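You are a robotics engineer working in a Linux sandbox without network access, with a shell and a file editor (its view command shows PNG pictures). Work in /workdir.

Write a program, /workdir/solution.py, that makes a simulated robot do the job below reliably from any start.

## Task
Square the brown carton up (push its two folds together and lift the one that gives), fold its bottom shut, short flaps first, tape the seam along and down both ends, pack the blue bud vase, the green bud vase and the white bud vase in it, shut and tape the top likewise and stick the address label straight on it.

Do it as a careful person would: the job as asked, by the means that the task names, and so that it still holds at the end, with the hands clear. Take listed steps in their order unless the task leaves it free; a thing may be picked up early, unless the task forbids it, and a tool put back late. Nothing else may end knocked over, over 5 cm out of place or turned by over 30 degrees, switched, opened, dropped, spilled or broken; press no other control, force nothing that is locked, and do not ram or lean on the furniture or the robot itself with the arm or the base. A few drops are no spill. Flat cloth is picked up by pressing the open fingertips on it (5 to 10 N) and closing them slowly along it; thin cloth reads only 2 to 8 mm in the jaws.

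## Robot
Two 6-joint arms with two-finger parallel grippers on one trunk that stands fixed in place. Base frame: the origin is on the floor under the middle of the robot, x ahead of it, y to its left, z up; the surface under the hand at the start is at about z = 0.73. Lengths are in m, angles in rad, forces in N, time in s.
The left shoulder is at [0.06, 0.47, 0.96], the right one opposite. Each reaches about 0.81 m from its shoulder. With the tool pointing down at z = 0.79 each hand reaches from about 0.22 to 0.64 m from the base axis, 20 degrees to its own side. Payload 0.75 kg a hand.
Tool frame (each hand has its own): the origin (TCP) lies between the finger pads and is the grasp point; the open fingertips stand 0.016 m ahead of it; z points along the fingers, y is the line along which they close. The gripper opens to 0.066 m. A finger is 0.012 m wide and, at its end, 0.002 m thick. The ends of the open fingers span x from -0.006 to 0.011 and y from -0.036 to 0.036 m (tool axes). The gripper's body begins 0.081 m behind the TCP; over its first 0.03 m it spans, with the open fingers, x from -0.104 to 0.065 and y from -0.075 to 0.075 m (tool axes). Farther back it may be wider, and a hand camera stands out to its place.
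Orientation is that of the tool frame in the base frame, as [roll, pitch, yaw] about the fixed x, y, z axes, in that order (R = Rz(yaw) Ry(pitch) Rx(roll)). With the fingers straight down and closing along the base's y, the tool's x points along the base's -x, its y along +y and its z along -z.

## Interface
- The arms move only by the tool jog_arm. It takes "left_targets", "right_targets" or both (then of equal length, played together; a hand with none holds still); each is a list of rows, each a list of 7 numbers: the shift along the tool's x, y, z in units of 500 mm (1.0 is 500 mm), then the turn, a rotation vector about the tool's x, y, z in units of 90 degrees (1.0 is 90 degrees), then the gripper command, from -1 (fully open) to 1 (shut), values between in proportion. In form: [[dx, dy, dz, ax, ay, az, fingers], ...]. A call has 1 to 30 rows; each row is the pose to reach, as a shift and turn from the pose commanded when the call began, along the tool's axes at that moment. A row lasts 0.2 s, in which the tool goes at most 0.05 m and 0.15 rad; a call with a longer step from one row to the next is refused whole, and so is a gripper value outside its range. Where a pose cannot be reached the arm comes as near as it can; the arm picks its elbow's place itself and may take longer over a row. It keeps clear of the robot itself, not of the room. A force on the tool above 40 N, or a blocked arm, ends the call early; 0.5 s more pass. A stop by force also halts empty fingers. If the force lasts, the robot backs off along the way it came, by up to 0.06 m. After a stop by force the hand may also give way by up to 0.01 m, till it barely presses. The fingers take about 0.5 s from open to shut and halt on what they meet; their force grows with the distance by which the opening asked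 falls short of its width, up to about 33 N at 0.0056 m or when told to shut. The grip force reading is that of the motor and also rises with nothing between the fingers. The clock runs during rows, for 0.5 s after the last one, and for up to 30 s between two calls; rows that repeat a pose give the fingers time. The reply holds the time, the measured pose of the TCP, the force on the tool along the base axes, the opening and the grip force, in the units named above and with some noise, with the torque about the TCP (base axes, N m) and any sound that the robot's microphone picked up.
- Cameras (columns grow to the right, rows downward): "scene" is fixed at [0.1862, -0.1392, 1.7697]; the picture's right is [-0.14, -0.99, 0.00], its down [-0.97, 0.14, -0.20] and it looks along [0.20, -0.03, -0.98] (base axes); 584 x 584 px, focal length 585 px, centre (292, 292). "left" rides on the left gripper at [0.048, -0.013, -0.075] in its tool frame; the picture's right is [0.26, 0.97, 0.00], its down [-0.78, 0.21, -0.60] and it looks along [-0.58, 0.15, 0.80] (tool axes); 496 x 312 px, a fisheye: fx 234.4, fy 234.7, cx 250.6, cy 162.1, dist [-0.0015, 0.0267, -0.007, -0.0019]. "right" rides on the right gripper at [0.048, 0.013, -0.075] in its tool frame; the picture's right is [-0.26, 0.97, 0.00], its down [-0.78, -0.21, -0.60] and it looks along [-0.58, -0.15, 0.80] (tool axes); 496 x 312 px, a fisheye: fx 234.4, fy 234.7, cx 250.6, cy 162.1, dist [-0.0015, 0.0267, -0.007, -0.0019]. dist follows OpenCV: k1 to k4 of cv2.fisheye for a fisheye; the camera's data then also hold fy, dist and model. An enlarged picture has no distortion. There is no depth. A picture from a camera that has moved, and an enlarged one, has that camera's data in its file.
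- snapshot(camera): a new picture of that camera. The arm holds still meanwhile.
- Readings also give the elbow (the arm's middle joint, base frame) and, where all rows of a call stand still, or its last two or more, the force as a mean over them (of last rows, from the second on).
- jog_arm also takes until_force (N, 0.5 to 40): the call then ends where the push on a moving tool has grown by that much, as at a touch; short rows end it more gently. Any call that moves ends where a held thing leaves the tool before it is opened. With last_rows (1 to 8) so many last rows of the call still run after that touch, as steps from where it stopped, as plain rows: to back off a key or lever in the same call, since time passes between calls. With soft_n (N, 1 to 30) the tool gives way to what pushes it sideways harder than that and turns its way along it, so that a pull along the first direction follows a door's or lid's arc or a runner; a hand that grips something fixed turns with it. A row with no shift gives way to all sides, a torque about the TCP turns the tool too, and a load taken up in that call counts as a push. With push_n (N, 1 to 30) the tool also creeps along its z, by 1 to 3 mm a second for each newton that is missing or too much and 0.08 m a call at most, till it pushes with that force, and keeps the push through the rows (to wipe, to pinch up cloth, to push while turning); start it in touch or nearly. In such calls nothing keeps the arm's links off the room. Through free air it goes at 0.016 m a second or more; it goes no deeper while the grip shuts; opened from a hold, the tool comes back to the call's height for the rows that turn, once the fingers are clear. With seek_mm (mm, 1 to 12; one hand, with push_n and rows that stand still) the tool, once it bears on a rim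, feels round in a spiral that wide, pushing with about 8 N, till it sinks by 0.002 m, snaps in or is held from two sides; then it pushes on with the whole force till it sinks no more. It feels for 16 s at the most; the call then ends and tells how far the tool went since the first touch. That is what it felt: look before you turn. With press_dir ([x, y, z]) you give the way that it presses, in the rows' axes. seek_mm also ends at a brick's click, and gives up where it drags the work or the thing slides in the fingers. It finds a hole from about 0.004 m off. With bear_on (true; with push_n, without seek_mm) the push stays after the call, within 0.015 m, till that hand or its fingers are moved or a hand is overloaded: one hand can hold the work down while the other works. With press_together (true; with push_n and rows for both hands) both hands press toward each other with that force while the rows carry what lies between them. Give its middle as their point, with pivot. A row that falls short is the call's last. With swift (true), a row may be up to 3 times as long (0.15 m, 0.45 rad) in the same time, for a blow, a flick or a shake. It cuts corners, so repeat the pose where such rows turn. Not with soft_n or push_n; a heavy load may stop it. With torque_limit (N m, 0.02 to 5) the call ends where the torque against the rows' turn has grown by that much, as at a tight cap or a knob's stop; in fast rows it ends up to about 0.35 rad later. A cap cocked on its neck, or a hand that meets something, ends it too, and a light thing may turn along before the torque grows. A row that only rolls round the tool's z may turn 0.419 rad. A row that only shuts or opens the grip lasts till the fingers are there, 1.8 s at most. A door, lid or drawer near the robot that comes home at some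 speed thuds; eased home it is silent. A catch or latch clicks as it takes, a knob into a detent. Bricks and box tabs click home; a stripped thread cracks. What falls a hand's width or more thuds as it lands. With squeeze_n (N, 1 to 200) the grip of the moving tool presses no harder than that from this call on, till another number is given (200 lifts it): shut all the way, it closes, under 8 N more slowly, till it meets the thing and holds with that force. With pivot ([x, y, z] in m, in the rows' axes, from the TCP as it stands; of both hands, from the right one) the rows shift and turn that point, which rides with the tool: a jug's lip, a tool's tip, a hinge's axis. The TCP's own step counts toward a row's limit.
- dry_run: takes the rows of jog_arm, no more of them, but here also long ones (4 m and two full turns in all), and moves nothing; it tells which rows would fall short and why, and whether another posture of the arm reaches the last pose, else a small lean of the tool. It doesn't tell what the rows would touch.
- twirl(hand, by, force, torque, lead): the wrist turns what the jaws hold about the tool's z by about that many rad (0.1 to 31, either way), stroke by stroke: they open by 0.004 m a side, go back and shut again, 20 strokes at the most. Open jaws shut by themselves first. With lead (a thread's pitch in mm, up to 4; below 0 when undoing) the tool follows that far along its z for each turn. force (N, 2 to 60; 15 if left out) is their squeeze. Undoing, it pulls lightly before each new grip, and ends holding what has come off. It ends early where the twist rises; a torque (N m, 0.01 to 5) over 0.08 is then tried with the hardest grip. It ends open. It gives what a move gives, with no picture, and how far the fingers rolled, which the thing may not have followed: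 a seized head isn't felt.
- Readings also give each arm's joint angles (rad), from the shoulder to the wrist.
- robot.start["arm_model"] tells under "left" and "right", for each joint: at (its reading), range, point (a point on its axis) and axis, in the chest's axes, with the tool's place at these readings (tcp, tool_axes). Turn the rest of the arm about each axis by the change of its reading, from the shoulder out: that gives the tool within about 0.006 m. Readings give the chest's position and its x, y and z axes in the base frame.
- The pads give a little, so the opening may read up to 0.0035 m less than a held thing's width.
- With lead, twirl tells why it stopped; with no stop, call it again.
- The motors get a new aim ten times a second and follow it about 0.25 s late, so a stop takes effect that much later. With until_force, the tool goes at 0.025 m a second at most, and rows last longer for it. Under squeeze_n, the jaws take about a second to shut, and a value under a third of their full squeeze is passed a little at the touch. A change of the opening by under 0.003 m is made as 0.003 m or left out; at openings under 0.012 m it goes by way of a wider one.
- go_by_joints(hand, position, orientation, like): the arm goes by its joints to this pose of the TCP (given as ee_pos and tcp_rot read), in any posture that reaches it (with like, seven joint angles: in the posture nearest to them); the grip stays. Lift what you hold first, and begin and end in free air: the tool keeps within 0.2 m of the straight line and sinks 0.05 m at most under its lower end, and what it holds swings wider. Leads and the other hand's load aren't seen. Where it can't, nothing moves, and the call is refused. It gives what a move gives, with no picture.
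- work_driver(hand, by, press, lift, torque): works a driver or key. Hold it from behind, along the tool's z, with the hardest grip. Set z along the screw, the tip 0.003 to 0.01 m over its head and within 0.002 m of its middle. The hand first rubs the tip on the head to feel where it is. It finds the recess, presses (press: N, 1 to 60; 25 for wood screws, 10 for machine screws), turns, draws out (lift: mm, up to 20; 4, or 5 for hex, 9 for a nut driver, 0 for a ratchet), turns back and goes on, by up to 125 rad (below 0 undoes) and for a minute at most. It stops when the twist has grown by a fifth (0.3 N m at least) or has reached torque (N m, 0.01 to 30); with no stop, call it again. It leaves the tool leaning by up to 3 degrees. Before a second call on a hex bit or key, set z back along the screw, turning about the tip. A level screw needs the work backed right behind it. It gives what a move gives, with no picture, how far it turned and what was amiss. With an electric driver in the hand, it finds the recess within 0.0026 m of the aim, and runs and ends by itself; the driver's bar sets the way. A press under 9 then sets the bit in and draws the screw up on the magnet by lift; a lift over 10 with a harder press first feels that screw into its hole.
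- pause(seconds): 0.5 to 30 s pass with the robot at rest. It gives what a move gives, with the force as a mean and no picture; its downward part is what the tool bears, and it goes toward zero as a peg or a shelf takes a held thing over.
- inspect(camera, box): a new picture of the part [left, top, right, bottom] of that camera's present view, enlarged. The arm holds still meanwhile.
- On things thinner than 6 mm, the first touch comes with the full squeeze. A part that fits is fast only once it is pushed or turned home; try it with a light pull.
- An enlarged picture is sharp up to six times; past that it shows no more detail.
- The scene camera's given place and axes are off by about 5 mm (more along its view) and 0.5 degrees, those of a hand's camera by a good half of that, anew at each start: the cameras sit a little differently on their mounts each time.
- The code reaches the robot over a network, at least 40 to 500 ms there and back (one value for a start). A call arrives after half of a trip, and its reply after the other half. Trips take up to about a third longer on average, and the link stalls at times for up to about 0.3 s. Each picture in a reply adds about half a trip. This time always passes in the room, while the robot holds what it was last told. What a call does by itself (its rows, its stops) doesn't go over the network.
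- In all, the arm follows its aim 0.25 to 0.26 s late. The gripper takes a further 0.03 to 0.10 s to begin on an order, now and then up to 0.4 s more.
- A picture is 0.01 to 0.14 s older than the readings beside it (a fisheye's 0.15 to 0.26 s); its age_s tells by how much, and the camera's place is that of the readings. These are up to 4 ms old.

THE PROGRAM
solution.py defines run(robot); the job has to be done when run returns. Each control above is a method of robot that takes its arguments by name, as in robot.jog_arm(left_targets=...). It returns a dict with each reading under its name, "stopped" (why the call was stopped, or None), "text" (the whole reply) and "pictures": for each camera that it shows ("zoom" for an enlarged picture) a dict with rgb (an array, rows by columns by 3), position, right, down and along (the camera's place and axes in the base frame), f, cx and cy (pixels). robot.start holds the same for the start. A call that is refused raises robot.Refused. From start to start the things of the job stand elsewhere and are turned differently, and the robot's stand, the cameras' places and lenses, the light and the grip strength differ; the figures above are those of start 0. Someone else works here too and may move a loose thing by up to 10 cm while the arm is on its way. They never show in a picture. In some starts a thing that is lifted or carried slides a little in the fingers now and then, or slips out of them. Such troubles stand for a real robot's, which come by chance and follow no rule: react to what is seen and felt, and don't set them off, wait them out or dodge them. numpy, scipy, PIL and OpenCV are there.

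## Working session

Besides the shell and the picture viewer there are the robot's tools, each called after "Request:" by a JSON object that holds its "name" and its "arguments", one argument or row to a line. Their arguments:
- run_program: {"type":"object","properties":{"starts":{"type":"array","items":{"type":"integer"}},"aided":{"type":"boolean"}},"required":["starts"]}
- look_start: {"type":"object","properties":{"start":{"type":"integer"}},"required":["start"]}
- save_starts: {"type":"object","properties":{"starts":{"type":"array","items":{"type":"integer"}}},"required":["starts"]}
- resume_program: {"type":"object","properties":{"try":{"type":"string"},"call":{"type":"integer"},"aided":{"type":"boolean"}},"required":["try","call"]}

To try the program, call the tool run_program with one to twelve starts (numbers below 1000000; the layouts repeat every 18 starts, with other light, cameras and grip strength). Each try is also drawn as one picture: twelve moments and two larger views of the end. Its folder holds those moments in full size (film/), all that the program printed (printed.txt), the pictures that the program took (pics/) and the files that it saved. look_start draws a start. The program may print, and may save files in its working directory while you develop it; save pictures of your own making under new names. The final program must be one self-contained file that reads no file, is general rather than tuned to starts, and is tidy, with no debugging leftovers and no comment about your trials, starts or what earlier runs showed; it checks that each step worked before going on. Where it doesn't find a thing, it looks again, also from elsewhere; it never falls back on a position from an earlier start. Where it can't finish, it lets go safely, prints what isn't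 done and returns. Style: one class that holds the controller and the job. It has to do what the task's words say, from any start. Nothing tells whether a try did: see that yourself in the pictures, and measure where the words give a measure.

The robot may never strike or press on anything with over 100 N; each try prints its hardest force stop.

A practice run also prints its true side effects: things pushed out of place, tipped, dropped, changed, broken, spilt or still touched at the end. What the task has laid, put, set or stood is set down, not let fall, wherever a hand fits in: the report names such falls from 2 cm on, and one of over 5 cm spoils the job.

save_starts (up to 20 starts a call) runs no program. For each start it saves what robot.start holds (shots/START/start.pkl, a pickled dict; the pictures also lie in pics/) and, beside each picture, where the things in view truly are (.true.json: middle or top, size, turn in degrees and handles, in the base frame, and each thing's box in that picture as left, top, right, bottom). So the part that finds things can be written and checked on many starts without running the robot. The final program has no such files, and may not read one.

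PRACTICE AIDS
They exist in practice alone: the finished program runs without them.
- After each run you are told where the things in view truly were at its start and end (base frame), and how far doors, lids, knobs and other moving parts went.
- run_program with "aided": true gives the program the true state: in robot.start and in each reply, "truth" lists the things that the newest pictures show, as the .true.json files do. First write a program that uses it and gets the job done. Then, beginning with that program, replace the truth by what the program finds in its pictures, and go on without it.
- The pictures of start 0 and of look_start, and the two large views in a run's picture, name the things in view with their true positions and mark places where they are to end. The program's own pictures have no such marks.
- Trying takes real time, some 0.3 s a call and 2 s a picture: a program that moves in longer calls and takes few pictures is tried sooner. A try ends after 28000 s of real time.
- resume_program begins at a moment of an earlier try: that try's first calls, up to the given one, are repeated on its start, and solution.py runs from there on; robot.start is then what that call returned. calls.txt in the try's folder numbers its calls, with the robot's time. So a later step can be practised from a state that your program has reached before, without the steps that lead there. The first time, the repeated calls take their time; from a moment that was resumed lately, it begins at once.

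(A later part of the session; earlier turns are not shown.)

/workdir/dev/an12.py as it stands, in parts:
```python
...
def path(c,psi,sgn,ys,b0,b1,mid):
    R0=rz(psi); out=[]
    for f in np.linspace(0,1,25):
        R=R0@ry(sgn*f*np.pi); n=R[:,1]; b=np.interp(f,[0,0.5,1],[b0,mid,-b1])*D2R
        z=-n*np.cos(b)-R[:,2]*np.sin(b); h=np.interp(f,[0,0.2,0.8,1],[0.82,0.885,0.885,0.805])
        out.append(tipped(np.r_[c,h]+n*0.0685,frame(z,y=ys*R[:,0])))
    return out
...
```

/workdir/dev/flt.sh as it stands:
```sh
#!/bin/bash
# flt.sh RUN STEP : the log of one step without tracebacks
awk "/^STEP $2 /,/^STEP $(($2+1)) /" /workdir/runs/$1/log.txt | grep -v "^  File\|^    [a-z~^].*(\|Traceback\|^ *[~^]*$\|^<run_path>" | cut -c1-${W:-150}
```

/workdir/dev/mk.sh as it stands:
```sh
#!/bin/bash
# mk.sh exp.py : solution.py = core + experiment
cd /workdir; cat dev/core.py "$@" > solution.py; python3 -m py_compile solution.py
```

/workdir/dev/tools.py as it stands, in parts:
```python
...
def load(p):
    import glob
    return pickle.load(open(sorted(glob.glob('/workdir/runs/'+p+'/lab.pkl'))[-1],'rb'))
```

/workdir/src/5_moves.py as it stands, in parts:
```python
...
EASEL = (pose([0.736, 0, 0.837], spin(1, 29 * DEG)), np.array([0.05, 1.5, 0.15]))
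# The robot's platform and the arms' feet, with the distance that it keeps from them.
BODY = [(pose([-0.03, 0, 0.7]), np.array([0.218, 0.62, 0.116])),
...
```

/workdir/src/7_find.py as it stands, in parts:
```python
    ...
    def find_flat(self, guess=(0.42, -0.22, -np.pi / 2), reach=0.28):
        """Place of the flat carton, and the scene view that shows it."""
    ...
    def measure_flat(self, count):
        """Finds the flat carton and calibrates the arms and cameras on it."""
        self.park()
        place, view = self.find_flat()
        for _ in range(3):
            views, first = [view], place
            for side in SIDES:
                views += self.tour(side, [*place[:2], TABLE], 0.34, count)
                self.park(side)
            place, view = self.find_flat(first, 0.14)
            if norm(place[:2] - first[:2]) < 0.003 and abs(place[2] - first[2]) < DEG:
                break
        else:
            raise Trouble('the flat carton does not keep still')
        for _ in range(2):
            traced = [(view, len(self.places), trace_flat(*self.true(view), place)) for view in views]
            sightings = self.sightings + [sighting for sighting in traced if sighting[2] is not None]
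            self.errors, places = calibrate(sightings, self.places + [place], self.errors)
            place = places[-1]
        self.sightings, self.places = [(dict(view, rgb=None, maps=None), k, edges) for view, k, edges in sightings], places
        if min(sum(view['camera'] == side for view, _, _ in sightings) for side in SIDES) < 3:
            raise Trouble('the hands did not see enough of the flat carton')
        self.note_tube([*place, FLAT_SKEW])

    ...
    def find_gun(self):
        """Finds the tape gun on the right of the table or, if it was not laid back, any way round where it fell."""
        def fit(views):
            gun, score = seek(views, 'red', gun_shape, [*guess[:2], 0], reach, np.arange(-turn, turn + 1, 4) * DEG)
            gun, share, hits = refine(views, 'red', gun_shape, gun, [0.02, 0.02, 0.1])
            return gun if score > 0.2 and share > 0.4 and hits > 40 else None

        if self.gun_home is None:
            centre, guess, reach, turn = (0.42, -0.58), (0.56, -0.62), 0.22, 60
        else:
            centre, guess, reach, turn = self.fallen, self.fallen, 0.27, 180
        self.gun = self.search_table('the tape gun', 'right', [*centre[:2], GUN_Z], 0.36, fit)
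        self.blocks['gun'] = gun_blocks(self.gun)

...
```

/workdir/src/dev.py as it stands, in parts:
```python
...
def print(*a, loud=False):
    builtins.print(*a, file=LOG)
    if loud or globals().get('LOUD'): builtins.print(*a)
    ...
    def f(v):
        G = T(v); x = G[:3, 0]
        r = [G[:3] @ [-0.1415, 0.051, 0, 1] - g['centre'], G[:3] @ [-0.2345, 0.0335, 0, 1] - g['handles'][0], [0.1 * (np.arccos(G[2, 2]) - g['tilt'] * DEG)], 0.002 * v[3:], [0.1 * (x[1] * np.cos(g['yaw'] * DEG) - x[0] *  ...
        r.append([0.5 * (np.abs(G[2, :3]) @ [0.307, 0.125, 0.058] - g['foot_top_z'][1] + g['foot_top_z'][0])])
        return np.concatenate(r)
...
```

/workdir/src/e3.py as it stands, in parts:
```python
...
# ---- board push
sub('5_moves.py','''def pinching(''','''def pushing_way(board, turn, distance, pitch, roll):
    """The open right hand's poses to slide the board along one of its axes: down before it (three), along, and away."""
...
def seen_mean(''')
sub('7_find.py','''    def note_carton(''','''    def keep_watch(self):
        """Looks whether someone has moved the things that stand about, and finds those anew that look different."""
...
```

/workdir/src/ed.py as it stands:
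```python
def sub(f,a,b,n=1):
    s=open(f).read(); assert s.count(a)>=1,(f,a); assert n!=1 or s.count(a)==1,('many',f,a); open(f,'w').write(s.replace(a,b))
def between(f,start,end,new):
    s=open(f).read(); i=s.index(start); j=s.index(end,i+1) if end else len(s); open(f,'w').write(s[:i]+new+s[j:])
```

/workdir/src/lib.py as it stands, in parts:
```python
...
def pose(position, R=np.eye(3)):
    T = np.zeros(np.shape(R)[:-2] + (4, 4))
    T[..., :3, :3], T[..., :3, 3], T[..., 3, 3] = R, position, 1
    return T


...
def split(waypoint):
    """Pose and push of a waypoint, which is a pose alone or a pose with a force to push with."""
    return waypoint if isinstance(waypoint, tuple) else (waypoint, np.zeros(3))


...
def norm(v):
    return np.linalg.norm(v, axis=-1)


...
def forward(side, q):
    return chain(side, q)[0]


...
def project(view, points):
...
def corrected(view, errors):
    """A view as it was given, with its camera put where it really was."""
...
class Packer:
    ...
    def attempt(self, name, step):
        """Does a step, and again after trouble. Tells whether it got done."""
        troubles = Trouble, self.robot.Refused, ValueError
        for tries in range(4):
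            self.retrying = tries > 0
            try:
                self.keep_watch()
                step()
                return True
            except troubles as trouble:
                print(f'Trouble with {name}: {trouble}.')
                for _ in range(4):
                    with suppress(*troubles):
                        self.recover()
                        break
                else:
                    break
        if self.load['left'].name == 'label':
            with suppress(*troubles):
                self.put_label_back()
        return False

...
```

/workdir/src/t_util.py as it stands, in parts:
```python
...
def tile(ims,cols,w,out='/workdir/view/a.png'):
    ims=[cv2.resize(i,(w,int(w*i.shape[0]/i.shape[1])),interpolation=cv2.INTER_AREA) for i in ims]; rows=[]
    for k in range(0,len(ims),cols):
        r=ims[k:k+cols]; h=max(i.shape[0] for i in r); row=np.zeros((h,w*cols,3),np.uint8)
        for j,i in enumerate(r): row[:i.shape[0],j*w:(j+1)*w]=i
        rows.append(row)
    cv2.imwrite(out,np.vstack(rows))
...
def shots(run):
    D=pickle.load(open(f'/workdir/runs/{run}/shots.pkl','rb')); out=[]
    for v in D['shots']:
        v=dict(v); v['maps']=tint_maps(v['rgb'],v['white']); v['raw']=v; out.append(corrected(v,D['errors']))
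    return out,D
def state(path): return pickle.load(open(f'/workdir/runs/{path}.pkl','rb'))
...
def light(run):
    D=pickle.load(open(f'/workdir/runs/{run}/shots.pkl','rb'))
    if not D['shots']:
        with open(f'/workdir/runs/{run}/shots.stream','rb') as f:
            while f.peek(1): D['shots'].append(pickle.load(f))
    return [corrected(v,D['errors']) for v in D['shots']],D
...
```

```bash
cd /workdir/src; cat > t60.py <<'EOF'
from t_util import *
V,D=light('135_start4041')
L=[l for l in D['log'] if l[0]=='right' and l[5]=='looking round']
for l in L[-40:][:0]: pass
k=[i for i,l in enumerate(L) if norm(l[2]-l[3][0])>0.1]
print(k)
for l in L[k[0]-3:k[0]+3]:
    T=forward('right',l[2]); print(l[1],l[2],l[3][0],'tcp',T[:3,3],'z',T[:3,2],l[4])
ims=[v['rgb'][:,:,::-1] for v in V if 73<=v['call']<=83 or 310<v['call']<318]
print([(v['camera'],v['call']) for v in V if 73<=v['call']<=83 or 300<v['call']<318])
tile(ims,3,500)
EOF
python3 t60.py; grep -n "def seek" -A22 3_vision.py
```

```text
[17]
joints [ 1.1   -0.339  2.122 -0.003  1.36  -0.003] [ 1.1   -0.338  2.121 -0.     1.359 -0.   ] tcp [ 0.174 -0.248  1.   ] z [ 0.002 -0.003 -1.   ] [ 3.9   9.4   4.7  -0.32  0.09  0.05]
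joints [ 0.461 -0.278  2.255 -0.532  1.316  0.394] [ 0.461 -0.276  2.257 -0.536  1.312  0.397] tcp [ 0.311 -0.455  0.973] z [ 0.131 -0.483 -0.866] [ 0.5   1.    6.3  -0.05  0.24 -0.13]
joints [-0.314 -0.052  2.047 -0.016  1.309 -1.206] [-0.315 -0.051  2.042 -0.015  1.311 -1.205] tcp [ 0.33  -0.561  0.942] z [-0.159  0.035 -0.987] [-10.2    4.    -1.8    0.02   0.33  -0.01]
joints [-0.972  0.147  1.861  0.431  1.312 -2.594] [-1.091  0.175  1.828  0.506  1.31  -2.807] tcp [ 0.322 -0.711  0.941] z [ 0.255  0.343 -0.904] [ 1.   -3.    1.2   0.16  0.02  0.07]
joints [-0.323 -0.017  2.025 -0.009  1.309 -1.215] [-0.315 -0.051  2.042 -0.015  1.311 -1.205] tcp [ 0.336 -0.564  0.937] z [-0.168  0.047 -0.985] [11.9  -5.4  -1.5  -0.01 -0.25 -0.03]
[('scene', 74), ('right', 77), ('scene', 82), ('scene', 301), ('scene', 302), ('scene', 303), ('left', 306), ('scene', 307), ('left', 310), ('scene', 312), ('right', 315), ('scene', 316)]
149:def seek(views, tint, shape, guess, reach, turns, cell=0.004):
150-    """Tries a shape at every place within reach of a guess (x, y, yaw, ...) and every turn; gives the best and its score."""
151-    guess = np.asarray(guess, float)
152-    corners = np.vstack(shape(guess))
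153-    height, band = corners[:, 2].mean(), max(3, round(0.02 / cell)) | 1
154-    half = int((1.5 * norm(corners[:, :2] - guess[:2]).max() + 0.03) / cell)
155-    slack = int(reach / cell)
156-    axis = np.arange(-half - slack, half + slack + 1) * cell
157-    plane = np.stack(np.broadcast_arrays(guess[0] + axis, guess[1] + axis[:, None], height), axis=-1)
158-    images = [np.nan_to_num(2 * sample(view['maps'][tint], project(view, plane)) - 1) for view in views]
159-    best = (-np.inf, guess)
160-    for turn in turns:
161-        p = guess + turn * (np.arange(len(guess)) == 2)
162-        score, solids = 0, shape(p)
163-        for view, image in zip(views, images):
164-            inside = np.zeros((2 * half + 1, 2 * half + 1), np.uint8)
165-            for solid in solids:
166-                rays = solid - view['position']
167-                hit = view['position'] + rays * ((height - view['position'][2]) / np.minimum(rays[:, 2:], -0.02))
168-                cv2.fillConvexPoly(inside, cv2.convexHull(np.round((hit[:, :2] - guess[:2]) / cell + half).astype(np.int32)), 1)
169-            kernel = np.ones((band, band))
170-            core, around = inside.astype(np.float32), (cv2.dilate(inside, kernel) - inside).astype(np.float32)
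171-            core -= 0.7 * cv2.erode(inside, kernel)
--
193:def seek_vase(views, colour, centre, reach, height, cell=0.003):
194-    """Tries a vase at every place within reach: glaze must show above and the brown sleeve round it. Gives its foot or None."""
195-    axis = np.arange(-reach, reach + cell / 2, cell)
196-    feet = grid(centre[0] + axis, centre[1] + axis, [0])
197-    feet[:, 2] = height(feet)
198-    glaze = np.vstack([RING[::4] * 0.017 + 0.036 * Z, RING[2::4] * 0.01 + 0.044 * Z])
199-    scores = []
200-    for view in views:
201-        facing = RING[RING @ unit((view['position'] - centre) * [1, 1, 0]) > -0.2]
202-        sleeve = np.vstack([facing * 0.026 + 0.022 * Z, facing[::2] * 0.0265 + 0.012 * Z])
203-        inner, outer, brown = (seen_mean(sample(view['maps'][tint], project(view, feet[:, None] + spots)))
204-                               for tint, spots in ((colour, glaze), (colour, sleeve), ('brown', sleeve)))
205-        scores.append((inner - outer) * (0.3 + 0.7 * brown))
206-    scores = np.nansum(scores, axis=0) / np.maximum(np.isfinite(scores).sum(axis=0), min(2, len(views)))
207-    x, y, z = feet[scores.argmax()]
208-    spot, share, _ = refine(views, colour, lambda p: vase_shape([*p, z], colour), [x, y], [0.01, 0.01], (0.005, 0.003))
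209-    return np.array([*spot, z]) if scores.max() > 0.55 and share > 0.2 else None
210-
211-
212-def vase_below(view, foot):
213-    """A vase that a hand looks into from close above, by its round edges: throat, lip and sleeve. Gives its foot or None."""
214-    edges = ((0.005, 0.0605), (0.0085, 0.07), (0.0115, 0.07), (0.0255, 0.03))
215-    rings = [np.vstack([RING * (radius + side) + height * Z for radius, height in edges]) for side in (-0.0008, 0.0008)]
```

View /workdir/view/a.png

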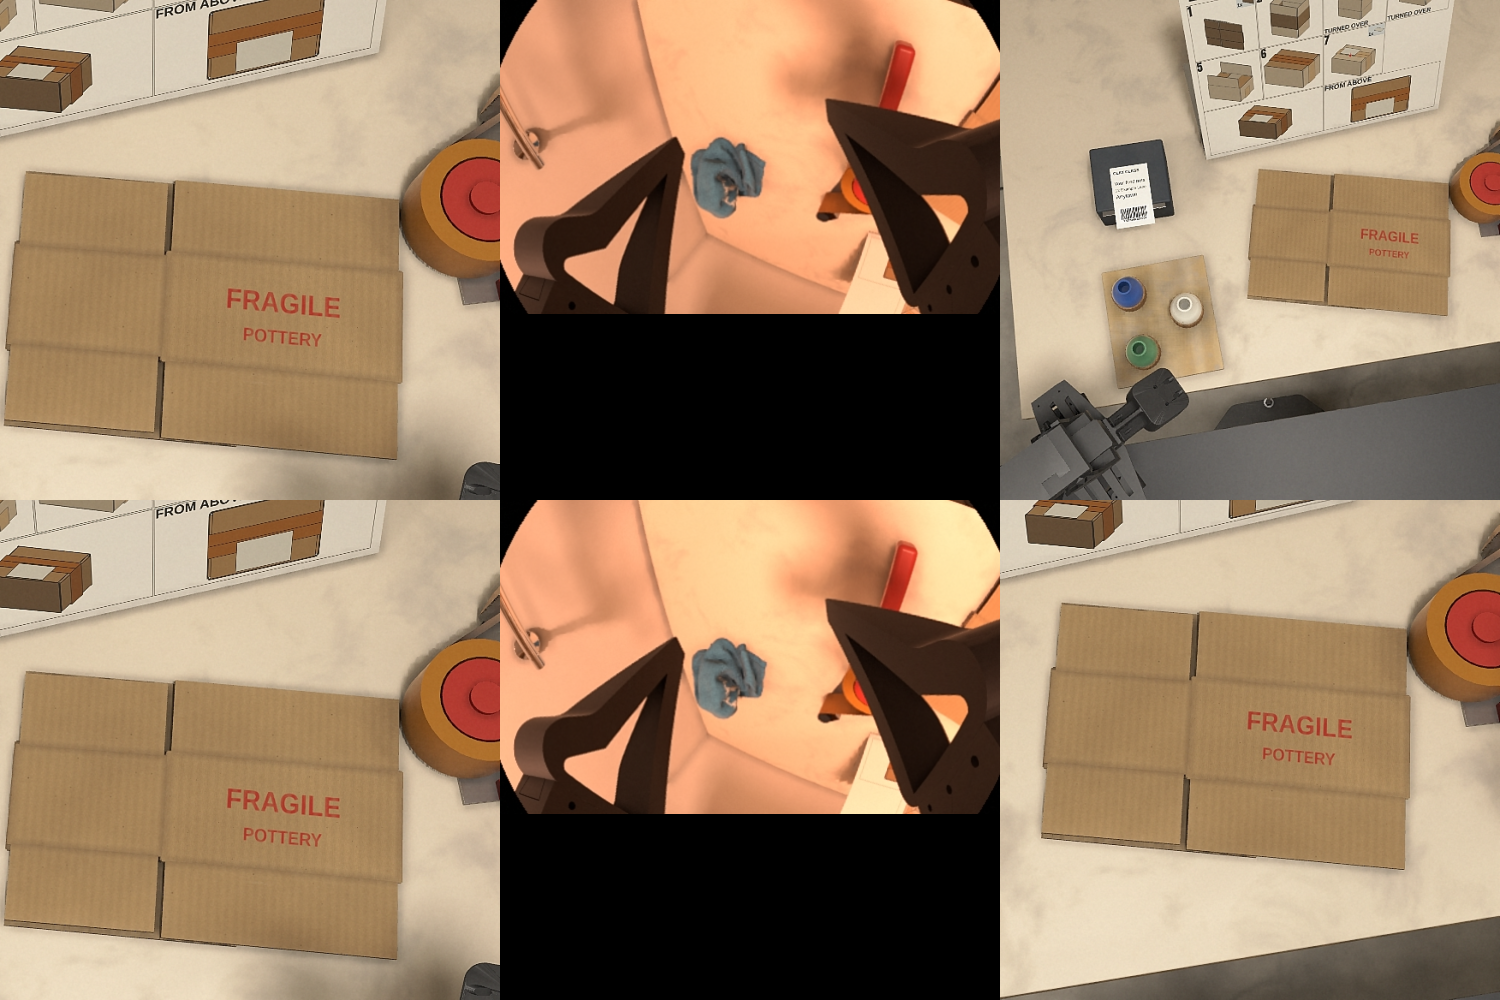

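```bash
cd /workdir/src; cat > t61.py <<'EOF'
from t_util import *
import os
seen={}
for d in sorted(glob.glob('/workdir/runs/1[123][0-9]_start40*'))[::-1]:
    run=os.path.basename(d); lay=int(run.split('start')[1])%18
    if lay in seen or not os.path.exists(d+'/m1.pkl'): continue
    seen[lay]=run
ims=[]
for lay in sorted(seen):
    run=seen[lay]; s=state(run+'/m1'); V=[]
    with open(f'/workdir/runs/{run}/shots.stream','rb') as f:
        while f.peek(1):
            v=pickle.load(f)
            if v['call']>s['calls']: break
            if v['camera']=='right': V.append(v)
    v=corrected(V[-1],s['errors'])
    xs=np.arange(0.95,0.1,-0.004); ys=np.arange(-0.2,-1.3,-0.004)
    P=np.stack(np.broadcast_arrays(xs[:,None],ys[None,:],0.73),-1)
    px=project(v,P).astype(np.float32); im=cv2.remap(np.ascontiguousarray(v['rgb'][:,:,::-1]),px[...,0],px[...,1],cv2.INTER_LINEAR)
    for y in(-0.6,-0.8,-1.0): j=int((-0.2-y)/0.004); im[::6,j]=(255,0,255)
    cv2.putText(im,'%d c%.2f g%.2f'%(lay,s['tube'][1],s['gun'][1]),(3,205),0,0.5,(0,255,0),1)
    ims.append(im)
tile(ims,5,320)
print(seen)
EOF
python3 t61.py
```

```text
{9: '135_start4041', 8: '135_start4040', 7: '135_start4039', 6: '135_start4038', 5: '135_start4037', 4: '135_start4036', 3: '133_start4035', 2: '133_start4034', 1: '133_start4033', 0: '133_start4032', 17: '133_start4031', 16: '133_start4030', 15: '129_start4047', 14: '129_start4046', 13: '129_start4045', 12: '129_start4044', 11: '129_start4043', 10: '129_start4042'}
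```

View /workdir/view/a.png

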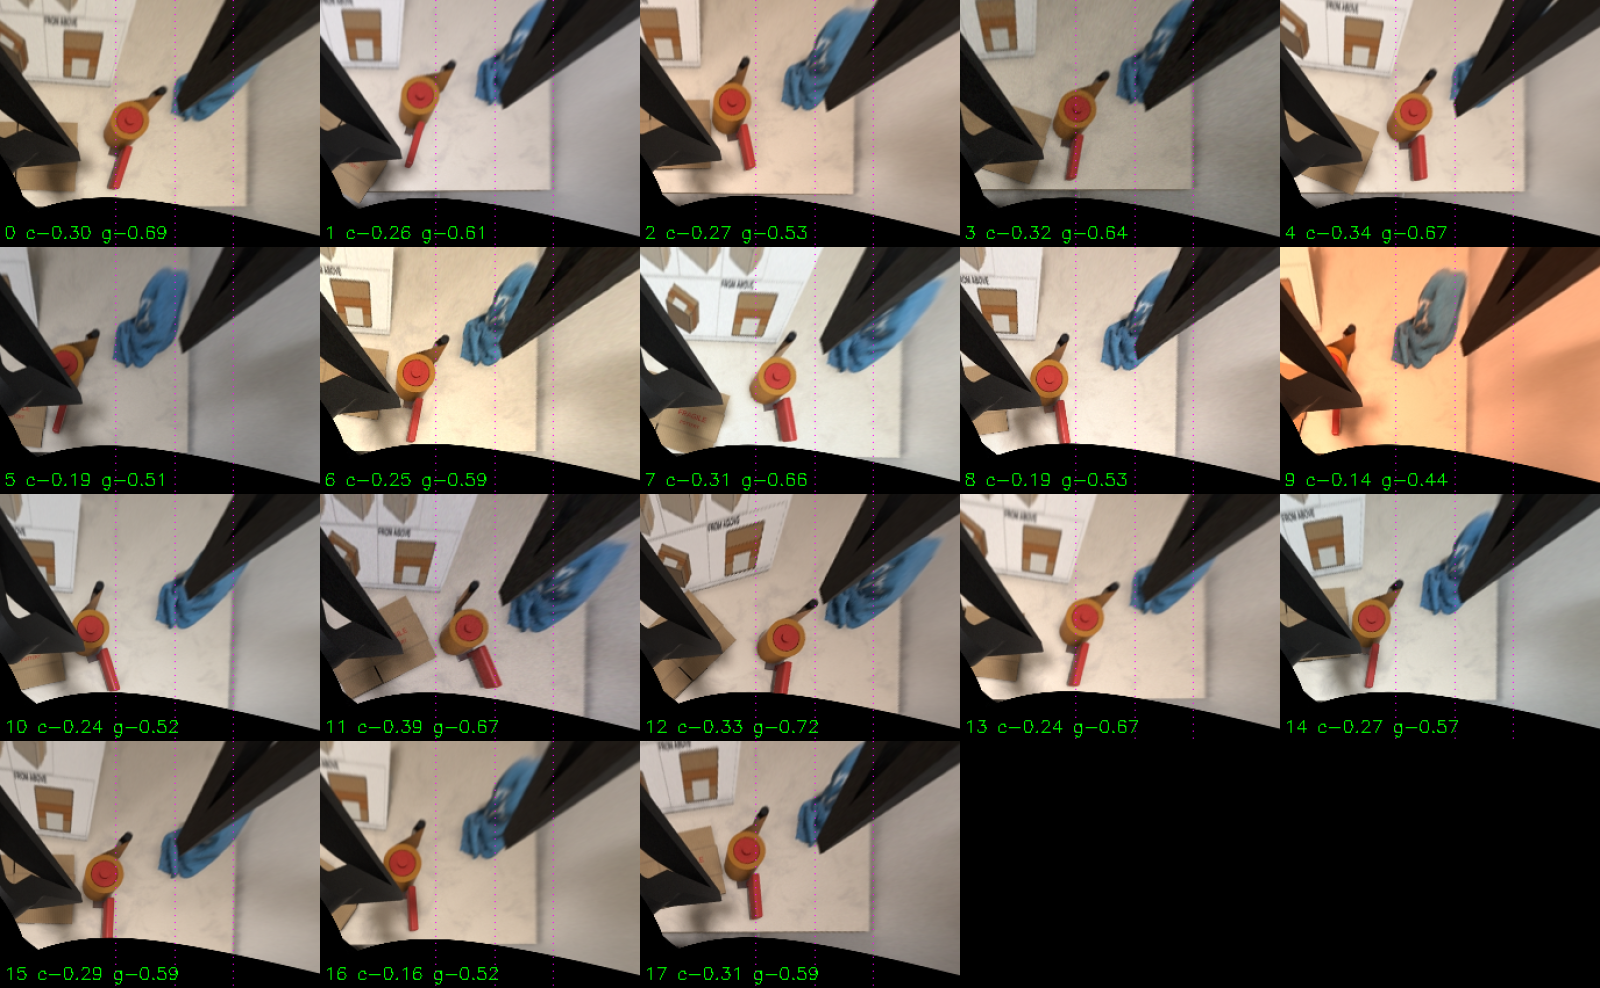

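```bash
cd /workdir/src; grep -n "def .*_blocks" -A4 2_models.py | head -50; python3 - <<'EOF'
from ed import *
sub('7_find.py', '''        place, view = self.find_flat()
        for _ in range(3):
''', '''        place, view = self.find_flat()
        self.blocks.setdefault('wall', [(pose([0.4, place[1] - WALL_GAP - 0.5, 1]), np.array([1, 0.5, 1]))])
        for _ in range(3):
''')
sub('5_moves.py', '''# The robot's platform and''', '''WALL_GAP = 0.64  # from the flat carton to the wall on the right
# The robot's platform and''')
sub('7_find.py', '''        if self.gun_home is None:
            centre, guess, reach, turn = (0.42, -0.58), (0.56, -0.62), 0.22, 60
        else:
''', '''        if self.gun_home is None:
            guess = np.array([0.58, self.tube[1] - 0.33]) if self.gun is None else self.gun[:2]
            centre, reach, turn = guess + [-0.15, 0.03], 0.22, 60
        else:
''')
EOF
cd ..; dev/flt.sh 135_start4040 5 | grep -v "slip" | cut -c1-130 | grep "gun \[ *-\?0.14\|lean" | awk '{printf "%s %s %s %s | ", $3,$4,$5,$NF} END {print ""}'; dev/flt.sh 135_start4040 12 | grep -v "slip" | cut -c1-130 | grep "gun \[ *-\?0.14\|lean\|still\|box"
```

```text
103:def vase_blocks(foot):
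104-    return [(pose(foot + 0.022 * Z), (VASE_RADIUS, 0.022)), (pose(foot + 0.055 * Z), (0.014, 0.015))]
105-
106-
107:def board_blocks(p):
108-    return [(level(p[0], p[1], TABLE + BOARD_HALF[2], p[2]), BOARD_HALF)]
109-
110-
111:def feeder_blocks(p):
112-    frame = level(p[0], p[1], LABEL_Z, p[2])
113-    return [(frame @ pose([0.032, 0, -FEEDER_HALF[2]]), FEEDER_HALF), (frame @ pose(-0.009 * Z), LABEL_HALF + 0.009 * Z)]
114-
115-
116:def gun_blocks(p):
117-    frame = level(p[0], p[1], GUN_Z, p[2])
118-    return [(frame @ pose(GUN_HUB), (0.056, 0.03)), (frame @ pose([-0.22, 0.03, 0]), (0.075, 0.018, 0.03)),
119-            (frame @ pose([-0.03, 0.01, 0]), (0.045, 0.028, 0.03))]
120-
--
122:def carton_blocks(solids, frame):
123-    """A block round the carton's solids, along the axes of a frame."""
124-    corners = apply(inverse(frame), np.vstack(solids))
125-    return [(frame @ pose((corners.min(axis=0) + corners.max(axis=0)) / 2), np.ptp(corners, axis=0) / 2)]
126-
1.2677272550536867   1.2677272550536867 | -0.14 0. 115. [] | -0.14 -0.039 120. [] | -0.14 -0.039 120. [] | -0.14 -0.038 120. [] | -0.14 -0.038 120. rip'] | -0.14 -0.012 124. [] | -0.14 -0.012 124. rip'] | 0.14 -0.012 23. [] | 0.14 -0.012 23. rip'] | 0.14 -0.03 25. [] | 0.14 -0.03 25. rip'] | 0.14 -0.042 28. [] | 0.14 -0.042 28. rip'] | 
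   box [ 0.399 -0.168] [140.043  90.892  86.231 -10.859  87.605  -9.35 ] [] 0.9076620825147348
   still [ 0.386 -0.817] [-0.385  0.504  0.     0.455 -0.088 -0.999] 0.9776119402985075
   still [0.756 1.414] [-0.675  1.35   0.     0.     0.     0.   ] 0.9620253164556962
   lean 124 1.2390516486790852
   gun [ -0.14   0.   115.  ] [-0.137  0.001 -0.001] []
   gun [ -0.14   -0.039 120.   ] [-0.137  0.001 -0.04 ] []
   gun [ -0.14   -0.039 120.   ] [-0.138 -0.002 -0.041] []
   gun [ -0.14   -0.038 120.   ] [-0.139 -0.001 -0.04 ] []
   gun [ -0.14   -0.038 120.   ] [-0.138 -0.002 -0.036] ['heard: rip']
   gun [ -0.14   -0.012 124.   ] [-0.137  0.001 -0.012] []
   gun [ -0.14   -0.012 124.   ] [-0.134  0.001 -0.008] ['heard: snap, rip']
   gun [ -0.14   0.   115.  ] [-0.142 -0.001  0.001] []
   gun [ -0.14   -0.036 120.   ] [-0.139  0.002 -0.037] []
   gun [ -0.14   -0.036 120.   ] [-0.136  0.    -0.036] ['heard: rip']
   gun [ -0.14   -0.012 124.   ] [-0.137  0.002 -0.015] []
   gun [ -0.14   -0.012 124.   ] [-0.137  0.001 -0.01 ] []
   gun [ -0.14   -0.012 124.   ] [-0.138 -0.    -0.011] []
   gun [ -0.14   -0.012 124.   ] [-0.137  0.001 -0.009] []
   gun [ -0.14   -0.015 124.   ] [-0.143 -0.    -0.014] []
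   gun [ -0.14   -0.015 124.   ] [-0.139  0.001 -0.014] []
   gun [ -0.14   -0.009 124.   ] [-0.14  -0.001 -0.008] []
   gun [ -0.14   -0.009 124.   ] [-0.136 -0.002 -0.007] ['heard: rip']
   gun [ 0.14  -0.012 23.   ] [ 0.138 -0.001 -0.01 ] []
   gun [ 0.14  -0.012 23.   ] [ 0.14  -0.003 -0.007] ['heard: rip']
   gun [ 0.14 -0.03 25.  ] [ 0.142 -0.004 -0.026] []
   gun [ 0.14 -0.03 25.  ] [ 0.137 -0.002 -0.026] ['heard: rip']
   gun [ 0.14  -0.042 28.   ] [ 0.14  -0.003 -0.039] []
   gun [ 0.14  -0.042 28.   ] [ 0.134 -0.004 -0.036] ['heard: rip']
   box [ 0.4   -0.167] [139.549  90.064  89.111  83.391  90.168  87.84 ] [] 0.847953216374269
```

```bash
cd /workdir; for d in runs/1[0-3][0-9]_start*; do f=$d/log.txt; [ -f $f ] || continue; grep -q "^STEP 0" $f || continue; t=$(grep -h "^Trouble with" $f | sed 's/Trouble with //' | cut -c1-70 | tr '\n' '|'); echo "$(basename $d) $(grep -c 'The carton is packed' $f) $t"; done
```

```text
100_start3018 0 spreading the bottom flaps: the left arm cannot reach the work.|spreading the bottom flaps: the left arm cannot reach the work.|spreading the bottom flaps: the left arm cannot reach the work.|
100_start3019 0 turning the carton over: an arm fell short of a pose.|turning the carton over: the standing carton was not found.|turning the carton over: the standing carton was not found.|
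100_start3020 0 sticking the label on: the right arm cannot change its posture.|sticking the label on: the label was not found.|sticking the label on: the label was not found.|
100_start3021 1 
100_start3022 0 packing the white vase: the white vase has been moved.|packing the white vase: the white vase has been moved.|packing the white vase: the white vase has been moved.|
100_start3023 0 packing the white vase: the white vase has been moved.|packing the white vase: the white vase has been moved.|packing the white vase: the white vase has been moved.|
101_start4000 1 
101_start4001 1 
101_start4002 1 
101_start4003 1 
101_start4004 1 
101_start4005 1 
104_start4006 0 shutting and taping the bottom: the tape has torn.|shutting and taping the bottom: the tape gun was not found.|shutting and taping the bottom: the tape gun was not found.|shutting and taping the bottom: the tape gun was not found.|
104_start4007 0 shutting and taping the bottom: the tape did not stick to the wall.|shutting and taping the bottom: the tape did not stick to the wall.|shutting and taping the bottom: the tape did not stick to the wall.|shutting and taping the bottom: the tape does not cover the seam and b|
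104_start4008 1 
104_start4009 1 
104_start4010 1 packing the green vase: a vase is not in the fingers.|sticking the label on: the label was not found.|sticking the label on: the label was not found.|sticking the label on: the label was not found.|
104_start4011 1 
118_start4012 0 
118_start4013 1 packing the blue vase: the blue vase has been moved.|
118_start4014 0 
118_start4015 1 
118_start4016 1 standing the carton: an arm fell short of a pose.|standing the carton: an arm fell short of a pose.|standing the carton: an arm fell short of a pose.|
118_start4017 1 packing the white vase: the white vase has been moved.|
118_start4018 1 
118_start4019 0 
118_start4020 1 
118_start4021 1 
118_start4022 1 
118_start4023 1 
123_start4024 1 shutting and taping the bottom: the tape does not cover the seam and b|packing the white vase: the left hand has lost its hold.|packing the white vase: the white vase has been moved.|
123_start4025 0 folding the short bottom flaps: the left arm cannot reach the work.|folding the short bottom flaps: the carton has been moved.|folding the short bottom flaps: the carton has been moved.|folding the short bottom flaps: the standing carton was not found.|
123_start4026 0 turning the carton over: the lying carton was not found.|turning the carton over: the carton was not found.|turning the carton over: the carton was not found.|turning the carton over: the carton was not found.|
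123_start4027 1 packing the white vase: the white vase has been moved.|
123_start4028 1 
123_start4029 1 squaring the carton: an arm was stopped: stopped in row 3 (right hand)|squaring the carton: an arm was stopped: stopped in row 3 (right hand)|
129_start4042 1 
129_start4043 1 
129_start4044 1 packing the green vase: the green vase has been moved.|
129_start4045 1 packing the blue vase: the right hand has lost its hold.|
129_start4046 1 
129_start4047 1 
133_start4030 1 shutting and taping the bottom: the tape does not cover the seam and b|
133_start4031 1 folding the short top flaps: the right hand has lost its hold.|
133_start4032 0 shutting and taping the bottom: an arm was stopped: stopped in row 3 (|shutting and taping the bottom: an arm was stopped: stopped in row 3 (|shutting and taping the bottom: an arm was stopped: stopped in row 3 (|
133_start4033 1 
133_start4034 1 packing the white vase: the right hand has lost its hold.|
133_start4035 1 shutting and taping the bottom: an arm was stopped: stopped in row 3 (|
135_start4036 1 
135_start4037 1 
135_start4038 1 
135_start4039 1 
135_start4040 1 
135_start4041 1 looking round: the right arm was stopped on its way.|looking round: the right arm was stopped on its way.|looking round: the right arm was stopped on its way.|
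```

```bash
cd /workdir; for r in 104_start4010 123_start4024 129_start4045 133_start4034 104_start4006; do echo == $r; grep -n -B4 -A22 "held thing left\|not in the fingers\.$\|tape has torn\.$" runs/$r/log.txt | grep -v "^[0-9]*-    [~^]\|File\|^--" | grep "neck\|>>\|self\.\|things\|  l \[\|slip\|handle" | cut -c1-330 | head -12; done
```

```text
== 104_start4010
136-   neck 0.0197
137:   >> 657 ['stopped in row 5 (right hand): the held thing left the tool; the commanded pose is now the measured one']
145-    self.pack_vase(colour)
148-    self.check_vase('right')
154-   l [0.167 0.255 0.986] e[-3  3  1] F[ 0 -1 -1] r [ 0.426 -0.155  0.973] e[ 0 -1 -2] F[ 7  7 -1]
156-  things []
== 123_start4024
189-   neck 0.0196
190:   >> 791 ['stopped in row 4 (left hand): the held thing left the tool; the commanded pose is now the measured one']
194-    self.relay(colour, slot[2])
197-    self.take_vase('left', colour, heading, pitch)
200-    self.glide(0.01, **{side: raised(hand(0), 0.035)})
203-    self.play(self.in_short_rows(orders), grips)
206-    super().play(orders, *a, **k); self.jot(orders, 'jog')
209-    self.check_loads(reply)
== 129_start4045
134-   neck 0.02
135:   >> 590 ['stopped in row 4 (right hand): the held thing left the tool; the commanded pose is now the measured one']
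139-    self.pack_vase(colour)
142-    self.take_vase('right', colour, heading, pitch)
145-    self.glide(0.01, **{side: raised(hand(0), 0.035)})
148-    self.play(self.in_short_rows(orders), grips)
151-    super().play(orders, *a, **k); self.jot(orders, 'jog')
154-    self.check_loads(reply)
== 133_start4034
162-   neck 0.0198
165-   neck 0.0378
166:   >> 733 ['stopped in row 3 (right hand): the held thing left the tool; the commanded pose is now the measured one']
170-    self.pack_vase(colour)
173-    self.take_vase('right', colour, heading, pitch)
176-    self.glide(0.01, **{side: raised(hand(0), 0.035)})
179-    self.play(self.in_short_rows(orders), grips)
182-    super().play(orders, *a, **k); self.jot(orders, 'jog')
185-    self.check_loads(reply)
== 104_start4006
71-   slip [ 0.33  -0.093 -0.359] [ 0.015 -0.018 -0.05 ] 0.9024390243902439
72-   >> 398 ['heard: snap, rip']
82-    self.tape_seam()
85-    height = self.roll_tape(ROLLER_UP - 0.001, [(-0.09, 85), (-0.05, 85), (-0.01, 85)])
90-   l [ 0.363 -0.142  0.898] e[-7  4  1] F[ 0  0 13] r [ 0.497 -0.21   1.079] e[-2  3 -1] F[3 0 1]
92-  things []
93:   >> 404 ['heard: thud', 'stopped in row 12 (right hand): the held thing left the tool; the commanded pose is now the measured one']
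94-   >> 409 ['stopped in row 12 (right hand): the force on the tool passed its limit at 40 N (the readings are from after the stop); the commanded pose is now the m']
95-   >> 412 ['stopped in row 3 (right hand): the force on the tool passed its limit at 40 N (the readings are from after the stop); the commanded pose is now the me']
99-    super().play(orders, *a, **k); self.jot(orders, 'jog')
```

```bash
cd /workdir/src; cat mk.sh main.py; ./mk.sh; wc -l ../solution.py; awk '{l=length($0); if(l>120)a++; if(l>125)b++; if(l>130)c++; if(l>140)d++} END {print a,b,c,d}' ../solution.py; sed -n 200,290p 1_base.py; cat 2_models.py
```

```text
#!/bin/bash
# mk.sh [dev file]: builds solution.py (final when no argument)
cd /workdir/src; cat [0-9]_*.py > lib.py
if [ -n "$1" ]; then cat lib.py dev.py "$1" > ../solution.py; else cat lib.py main.py | grep -v '# dev$' > ../solution.py; fi
python3 -m py_compile ../solution.py

def run(robot):
    Packer(robot).work()
2348 ../solution.py
90 39 19 1
    T, elbow, wrist, axes = chain(side, q)
    pivots = np.array([SHOULDER[side], SHOULDER[side], elbow, wrist, wrist, wrist])
    upper, fore, hand = elbow - SHOULDER[side], wrist - elbow, T[:3, 3] - wrist
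    arms = np.array([0 * Z, 0.059 * upper + 0.046 * fore + 0.012 * hand, 0.019 * fore + 0.008 * hand,
                     0.055 * hand, 0.04 * hand, 0 * Z])
    moments = np.cross(T[:3, 3] - pivots, force) + np.cross(apply(T, load[1]) - pivots, 9.81 * load[0] * Z)
    return np.sum(axes * (np.cross(arms, Z) + moments / JOINT_STIFFNESS[:, None]), axis=1)


def grid(*ranges):
    return np.array(list(itertools.product(*ranges)), float)


def hand_points(side, opening):
    """Points on the outside of a hand, in its tool frame."""
    half = 500 * opening
    fingers = [grid((back, 0, front), (-y - half, -half, half, y + half), [z])
               for back, front, y, z in ((-1, 7, 2, 16), (-10, 12, 10, 0), (-19, 19, 24, -24), (-28, 28, 32, -50))]
    rail = [grid((-20, 0, 20), (-76, -52, 52, 76), (-70, -98)), grid((-40, 30), (-26, 0, 26), (-70, -98))]
    camera = grid((42, 65), (4 * SIGN[side], 24 * SIGN[side]), (-68, -92))
    housing = grid((-112, -92, -72, -50), (-28, 0, 28), (-94, -134))
    wrist = grid((-32, 0, 32), (-32, 0, 32), (-134, -165, -200, -230))
    return np.vstack(fingers + rail + [camera, housing, wrist]) / 1000


HAND_BALLS = np.array([[0, 0, -0.025], [0, -0.045, -0.085], [0, 0.045, -0.085], [-0.08, 0, -0.114],
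                       [0.053, 0, -0.08], [0, 0, -0.14], [0, 0, -0.2]])
BALL_RADII = np.array([0.045, 0.045, 0.045, 0.047, 0.03, 0.05, 0.05] + [0.05] * 5 + [0.06] * 4)


def arm_balls(side, q):
    """Centres of the balls that cover an arm, for an array of postures."""
    T, elbow, wrist, _ = chain(side, q)
    fore = [wrist + (elbow - wrist) * part for part in (0.2, 0.4, 0.6, 0.8, 1.0)]
    upper = [elbow + (SHOULDER[side] - elbow) * part for part in (0.25, 0.5, 0.75, 1.0)]
    return np.concatenate([apply(T, HAND_BALLS), np.stack(fore + upper, axis=1)], axis=1)


def block_distance(block, points):
    """Distance of points from a block (pose, half sizes, or radius and half height); negative inside it."""
    local = (points - block[0][:3, 3]) @ block[0][:3, :3]
    if len(block[1]) == 2:
        local = np.stack([norm(local[..., :2]), local[..., 2]], axis=-1)
    over = np.abs(local) - block[1]
    return norm(np.maximum(over, 0)) + np.minimum(over.max(axis=-1), 0)


def follow(side, q, poses):
    """Postures for a row of poses, each the nearest to the one before; None if a pose is out of reach."""
    found = []
    for T in poses:
        options = postures(side, T)
        if not options:
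            return None
        for option in options:
            option[3::2] = q[3::2] + wrap(option[3::2] - q[3::2])
        q = options[np.abs(np.array(options) - q).sum(axis=1).argmin()]
        found.append(q)
    return np.array(found)


def ease(qs):
    """How far (rad) postures stay from the joints' ends, from a straight arm and from a straight wrist."""
    qs = np.atleast_2d(qs)
    flipped = np.ptp(np.sign(qs[:, 4])) > 0
    return min((qs - JOINT_LOW).min(), (JOINT_HIGH - qs).min(), qs[:, 2].min() - 0.55,
               -0.1 if flipped else np.abs(qs[:, 4]).min() - 0.08)


def easiest(side, waypoints):
    """The postures that take an arm through waypoints with the most ease; None if there are none."""
    poses = [split(waypoint)[0] for waypoint in waypoints]
    ways = [follow(side, q, poses) for q in postures(side, poses[0])]
    ways = [qs for qs in ways if qs is not None]
    return max(ways, key=lambda qs: min(ease(qs), 0.3) + 0.01 * np.sign(qs[0, 4])) if ways else None


def room(side, qs, blocks, points):
    """Distance of an arm, whose hand has these points, from each block (rows) in each posture (columns)."""
    hand, balls = apply(forward(side, qs), points), arm_balls(side, qs)[:, 6:-3]
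    return np.array([np.minimum(block_distance(block, hand).min(axis=1),
                                (block_distance(block, balls) - BALL_RADII[6:-3]).min(axis=1)) for block in blocks])


def arm_gap(left, right):
    """Distance between the arms for each pair of postures."""
    spans = norm(arm_balls('left', left)[:, :, None] - arm_balls('right', right)[:, None])
    return (spans - BALL_RADII - BALL_RADII[:, None]).min(axis=(1, 2))


# ---------------------------------------------------------------- shapes of the things, each a list of convex solids

CUBE = grid((0, 1), (0, 1), (0, 1))
RING = np.array([toward(angle) for angle in np.arange(20) * np.pi / 10])
VASE_HEIGHT, VASE_RADIUS, BOARD_TOP, LABEL_Z = 0.07, 0.0265, TABLE + 0.012, TABLE + 0.075
LABEL_HALF = np.array([0.051, 0.03, 0.0001])
BOARD_HALF, FEEDER_HALF = np.array([0.095, 0.085, 0.006]), np.array([0.06, 0.06, 0.0375])
GUN_Z = TABLE + 0.029
GUN_HUB, GUN_HANDLE = np.array([-0.106, 0.06, 0.0]), np.array([-0.227, 0.033, 0.0])


def brick(centre, half):
    return np.asarray(centre) + (2 * CUBE - 1) * half


def drum(centre, *rings):
    """A round solid through the rings (radius, height)."""
    return np.vstack([centre + RING * radius + Z * height for radius, height in rings])


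def placed(T, solids):
    return [apply(T, solid) for solid in solids]


def carton(skew, upper, lower):
    """Walls and flaps in the carton's frame; the flaps' angles, inward, go near, front, far, back."""
    u, v = X * HALF_L, toward(skew) * HALF_W
    corners, solids = [u - v, u + v, v - u, -u - v, u - v], []
    for k in range(4):
        start, edge, height = corners[k], corners[k + 1] - corners[k], LONG_H if k % 2 else SHORT_H
        along = edge / np.hypot(edge[0], edge[1])
        out = np.array([along[1], -along[0], 0])
        solids.append(start - Z * height + CUBE @ [edge, 2 * height * Z, out * CARD])
        for up, angle in ((Z, upper[k]), (-Z, lower[k])):
            reach, face = up * np.cos(angle) - out * np.sin(angle), out * np.cos(angle) + up * np.sin(angle)
            hinge = start + along * 0.004 + (out - face) * CARD / 2 + up * height
            solids.append(hinge + CUBE @ [edge - along * 0.008, reach * FLAP, face * CARD])
    return solids


def lying(x, y, yaw, skew):
    """Frame of a carton that lies on a long wall; its upper flaps are those toward the robot."""
    return pose([x, y, TABLE + CARD + HALF_W * np.sin(skew)], spin(2, yaw) @ spin(0, np.pi / 2))


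FLAT_CARTON = carton(FLAT_SKEW, np.zeros(4), np.zeros(4))


def flat_shape(p):
    return placed(lying(*p, FLAT_SKEW), FLAT_CARTON)


def tube_shape(p, shut):
    return placed(lying(*p), carton(p[3], np.zeros(4), np.full(4, np.pi / 2 * shut)))


def standing(p, upright):
    """Frame of a carton (x, y, yaw) that stands on its shut bottom, or else on the edges of its open top flaps."""
    return level(p[0], p[1], TABLE + LONG_H + (CARD / 2 if upright else FLAP), p[2])


def box_shape(p, upright):
    """A standing carton: x, y, yaw, skew and the angles of its four upper flaps."""
    return placed(standing(p, upright), carton(p[3], p[4:8], np.full(4, np.pi / 2 * upright)))


def board_shape(p):
    return placed(level(p[0], p[1], TABLE + BOARD_HALF[2], p[2]), [brick(0 * Z, BOARD_HALF)])


def feeder_shape(p):
    return placed(level(p[0], p[1], (TABLE + LABEL_Z) / 2, p[2]), [brick(0 * Z, FEEDER_HALF)])


def label_shape(p, height=LABEL_Z):
    return placed(level(p[0], p[1], height, p[2]), [brick(0 * Z, LABEL_HALF)])


def held_label_shape(p):
    """The free part of a label that the hand holds: place and yaw of its far end, its lean and that end's height."""
    return placed(level(p[0], p[1], p[4], p[2]) @ pose(0 * Z, spin(1, p[3])), [brick(-0.034 * X, LABEL_HALF * [2 / 3, 1, 1])])


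# The red parts of the tape gun. Its frame lies in the roller, x toward the nose, z out of the hub.
GUN_RED = [drum(GUN_HUB, (0.037, 0.0235), (0.037, 0.0245)),
           np.vstack([GUN_HANDLE + octant * ([0.0575, 0.0035, 0.009] + 0.007 * unit(CUBE[1:7])) for octant in 2 * CUBE - 1])]


def gun_shape(p):
    return placed(level(p[0], p[1], GUN_Z, p[2]), GUN_RED)


GLAZE = [drum(0 * Z, (0.0215, 0.025), (0.0232, 0.032), (0.0208, 0.042), (0.0143, 0.051), (0.008, 0.056)),
         drum(0 * Z, (0.0088, 0.056), (0.0088, 0.064)), drum(0 * Z, (0.0112, 0.0685), (0.0112, 0.07))]


def vase_shape(foot, colour):
    """The glazed part of a vase; below it is a brown sleeve. The darker the glaze, the more of its edge is lost in gloss."""
    swell = {'blue': 1.0, 'green': 1.035, 'white': 1.095}[colour]
    return [solid * [swell, swell, 1] + foot for solid in GLAZE]


def vase_blocks(foot):
    return [(pose(foot + 0.022 * Z), (VASE_RADIUS, 0.022)), (pose(foot + 0.055 * Z), (0.014, 0.015))]


def board_blocks(p):
    return [(level(p[0], p[1], TABLE + BOARD_HALF[2], p[2]), BOARD_HALF)]


def feeder_blocks(p):
    frame = level(p[0], p[1], LABEL_Z, p[2])
    return [(frame @ pose([0.032, 0, -FEEDER_HALF[2]]), FEEDER_HALF), (frame @ pose(-0.009 * Z), LABEL_HALF + 0.009 * Z)]


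def gun_blocks(p):
    frame = level(p[0], p[1], GUN_Z, p[2])
    return [(frame @ pose(GUN_HUB), (0.056, 0.03)), (frame @ pose([-0.22, 0.03, 0]), (0.075, 0.018, 0.03)),
            (frame @ pose([-0.03, 0.01, 0]), (0.045, 0.028, 0.03))]


def carton_blocks(solids, frame):
    """A block round the carton's solids, along the axes of a frame."""
    corners = apply(inverse(frame), np.vstack(solids))
    return [(frame @ pose((corners.min(axis=0) + corners.max(axis=0)) / 2), np.ptp(corners, axis=0) / 2)]
```

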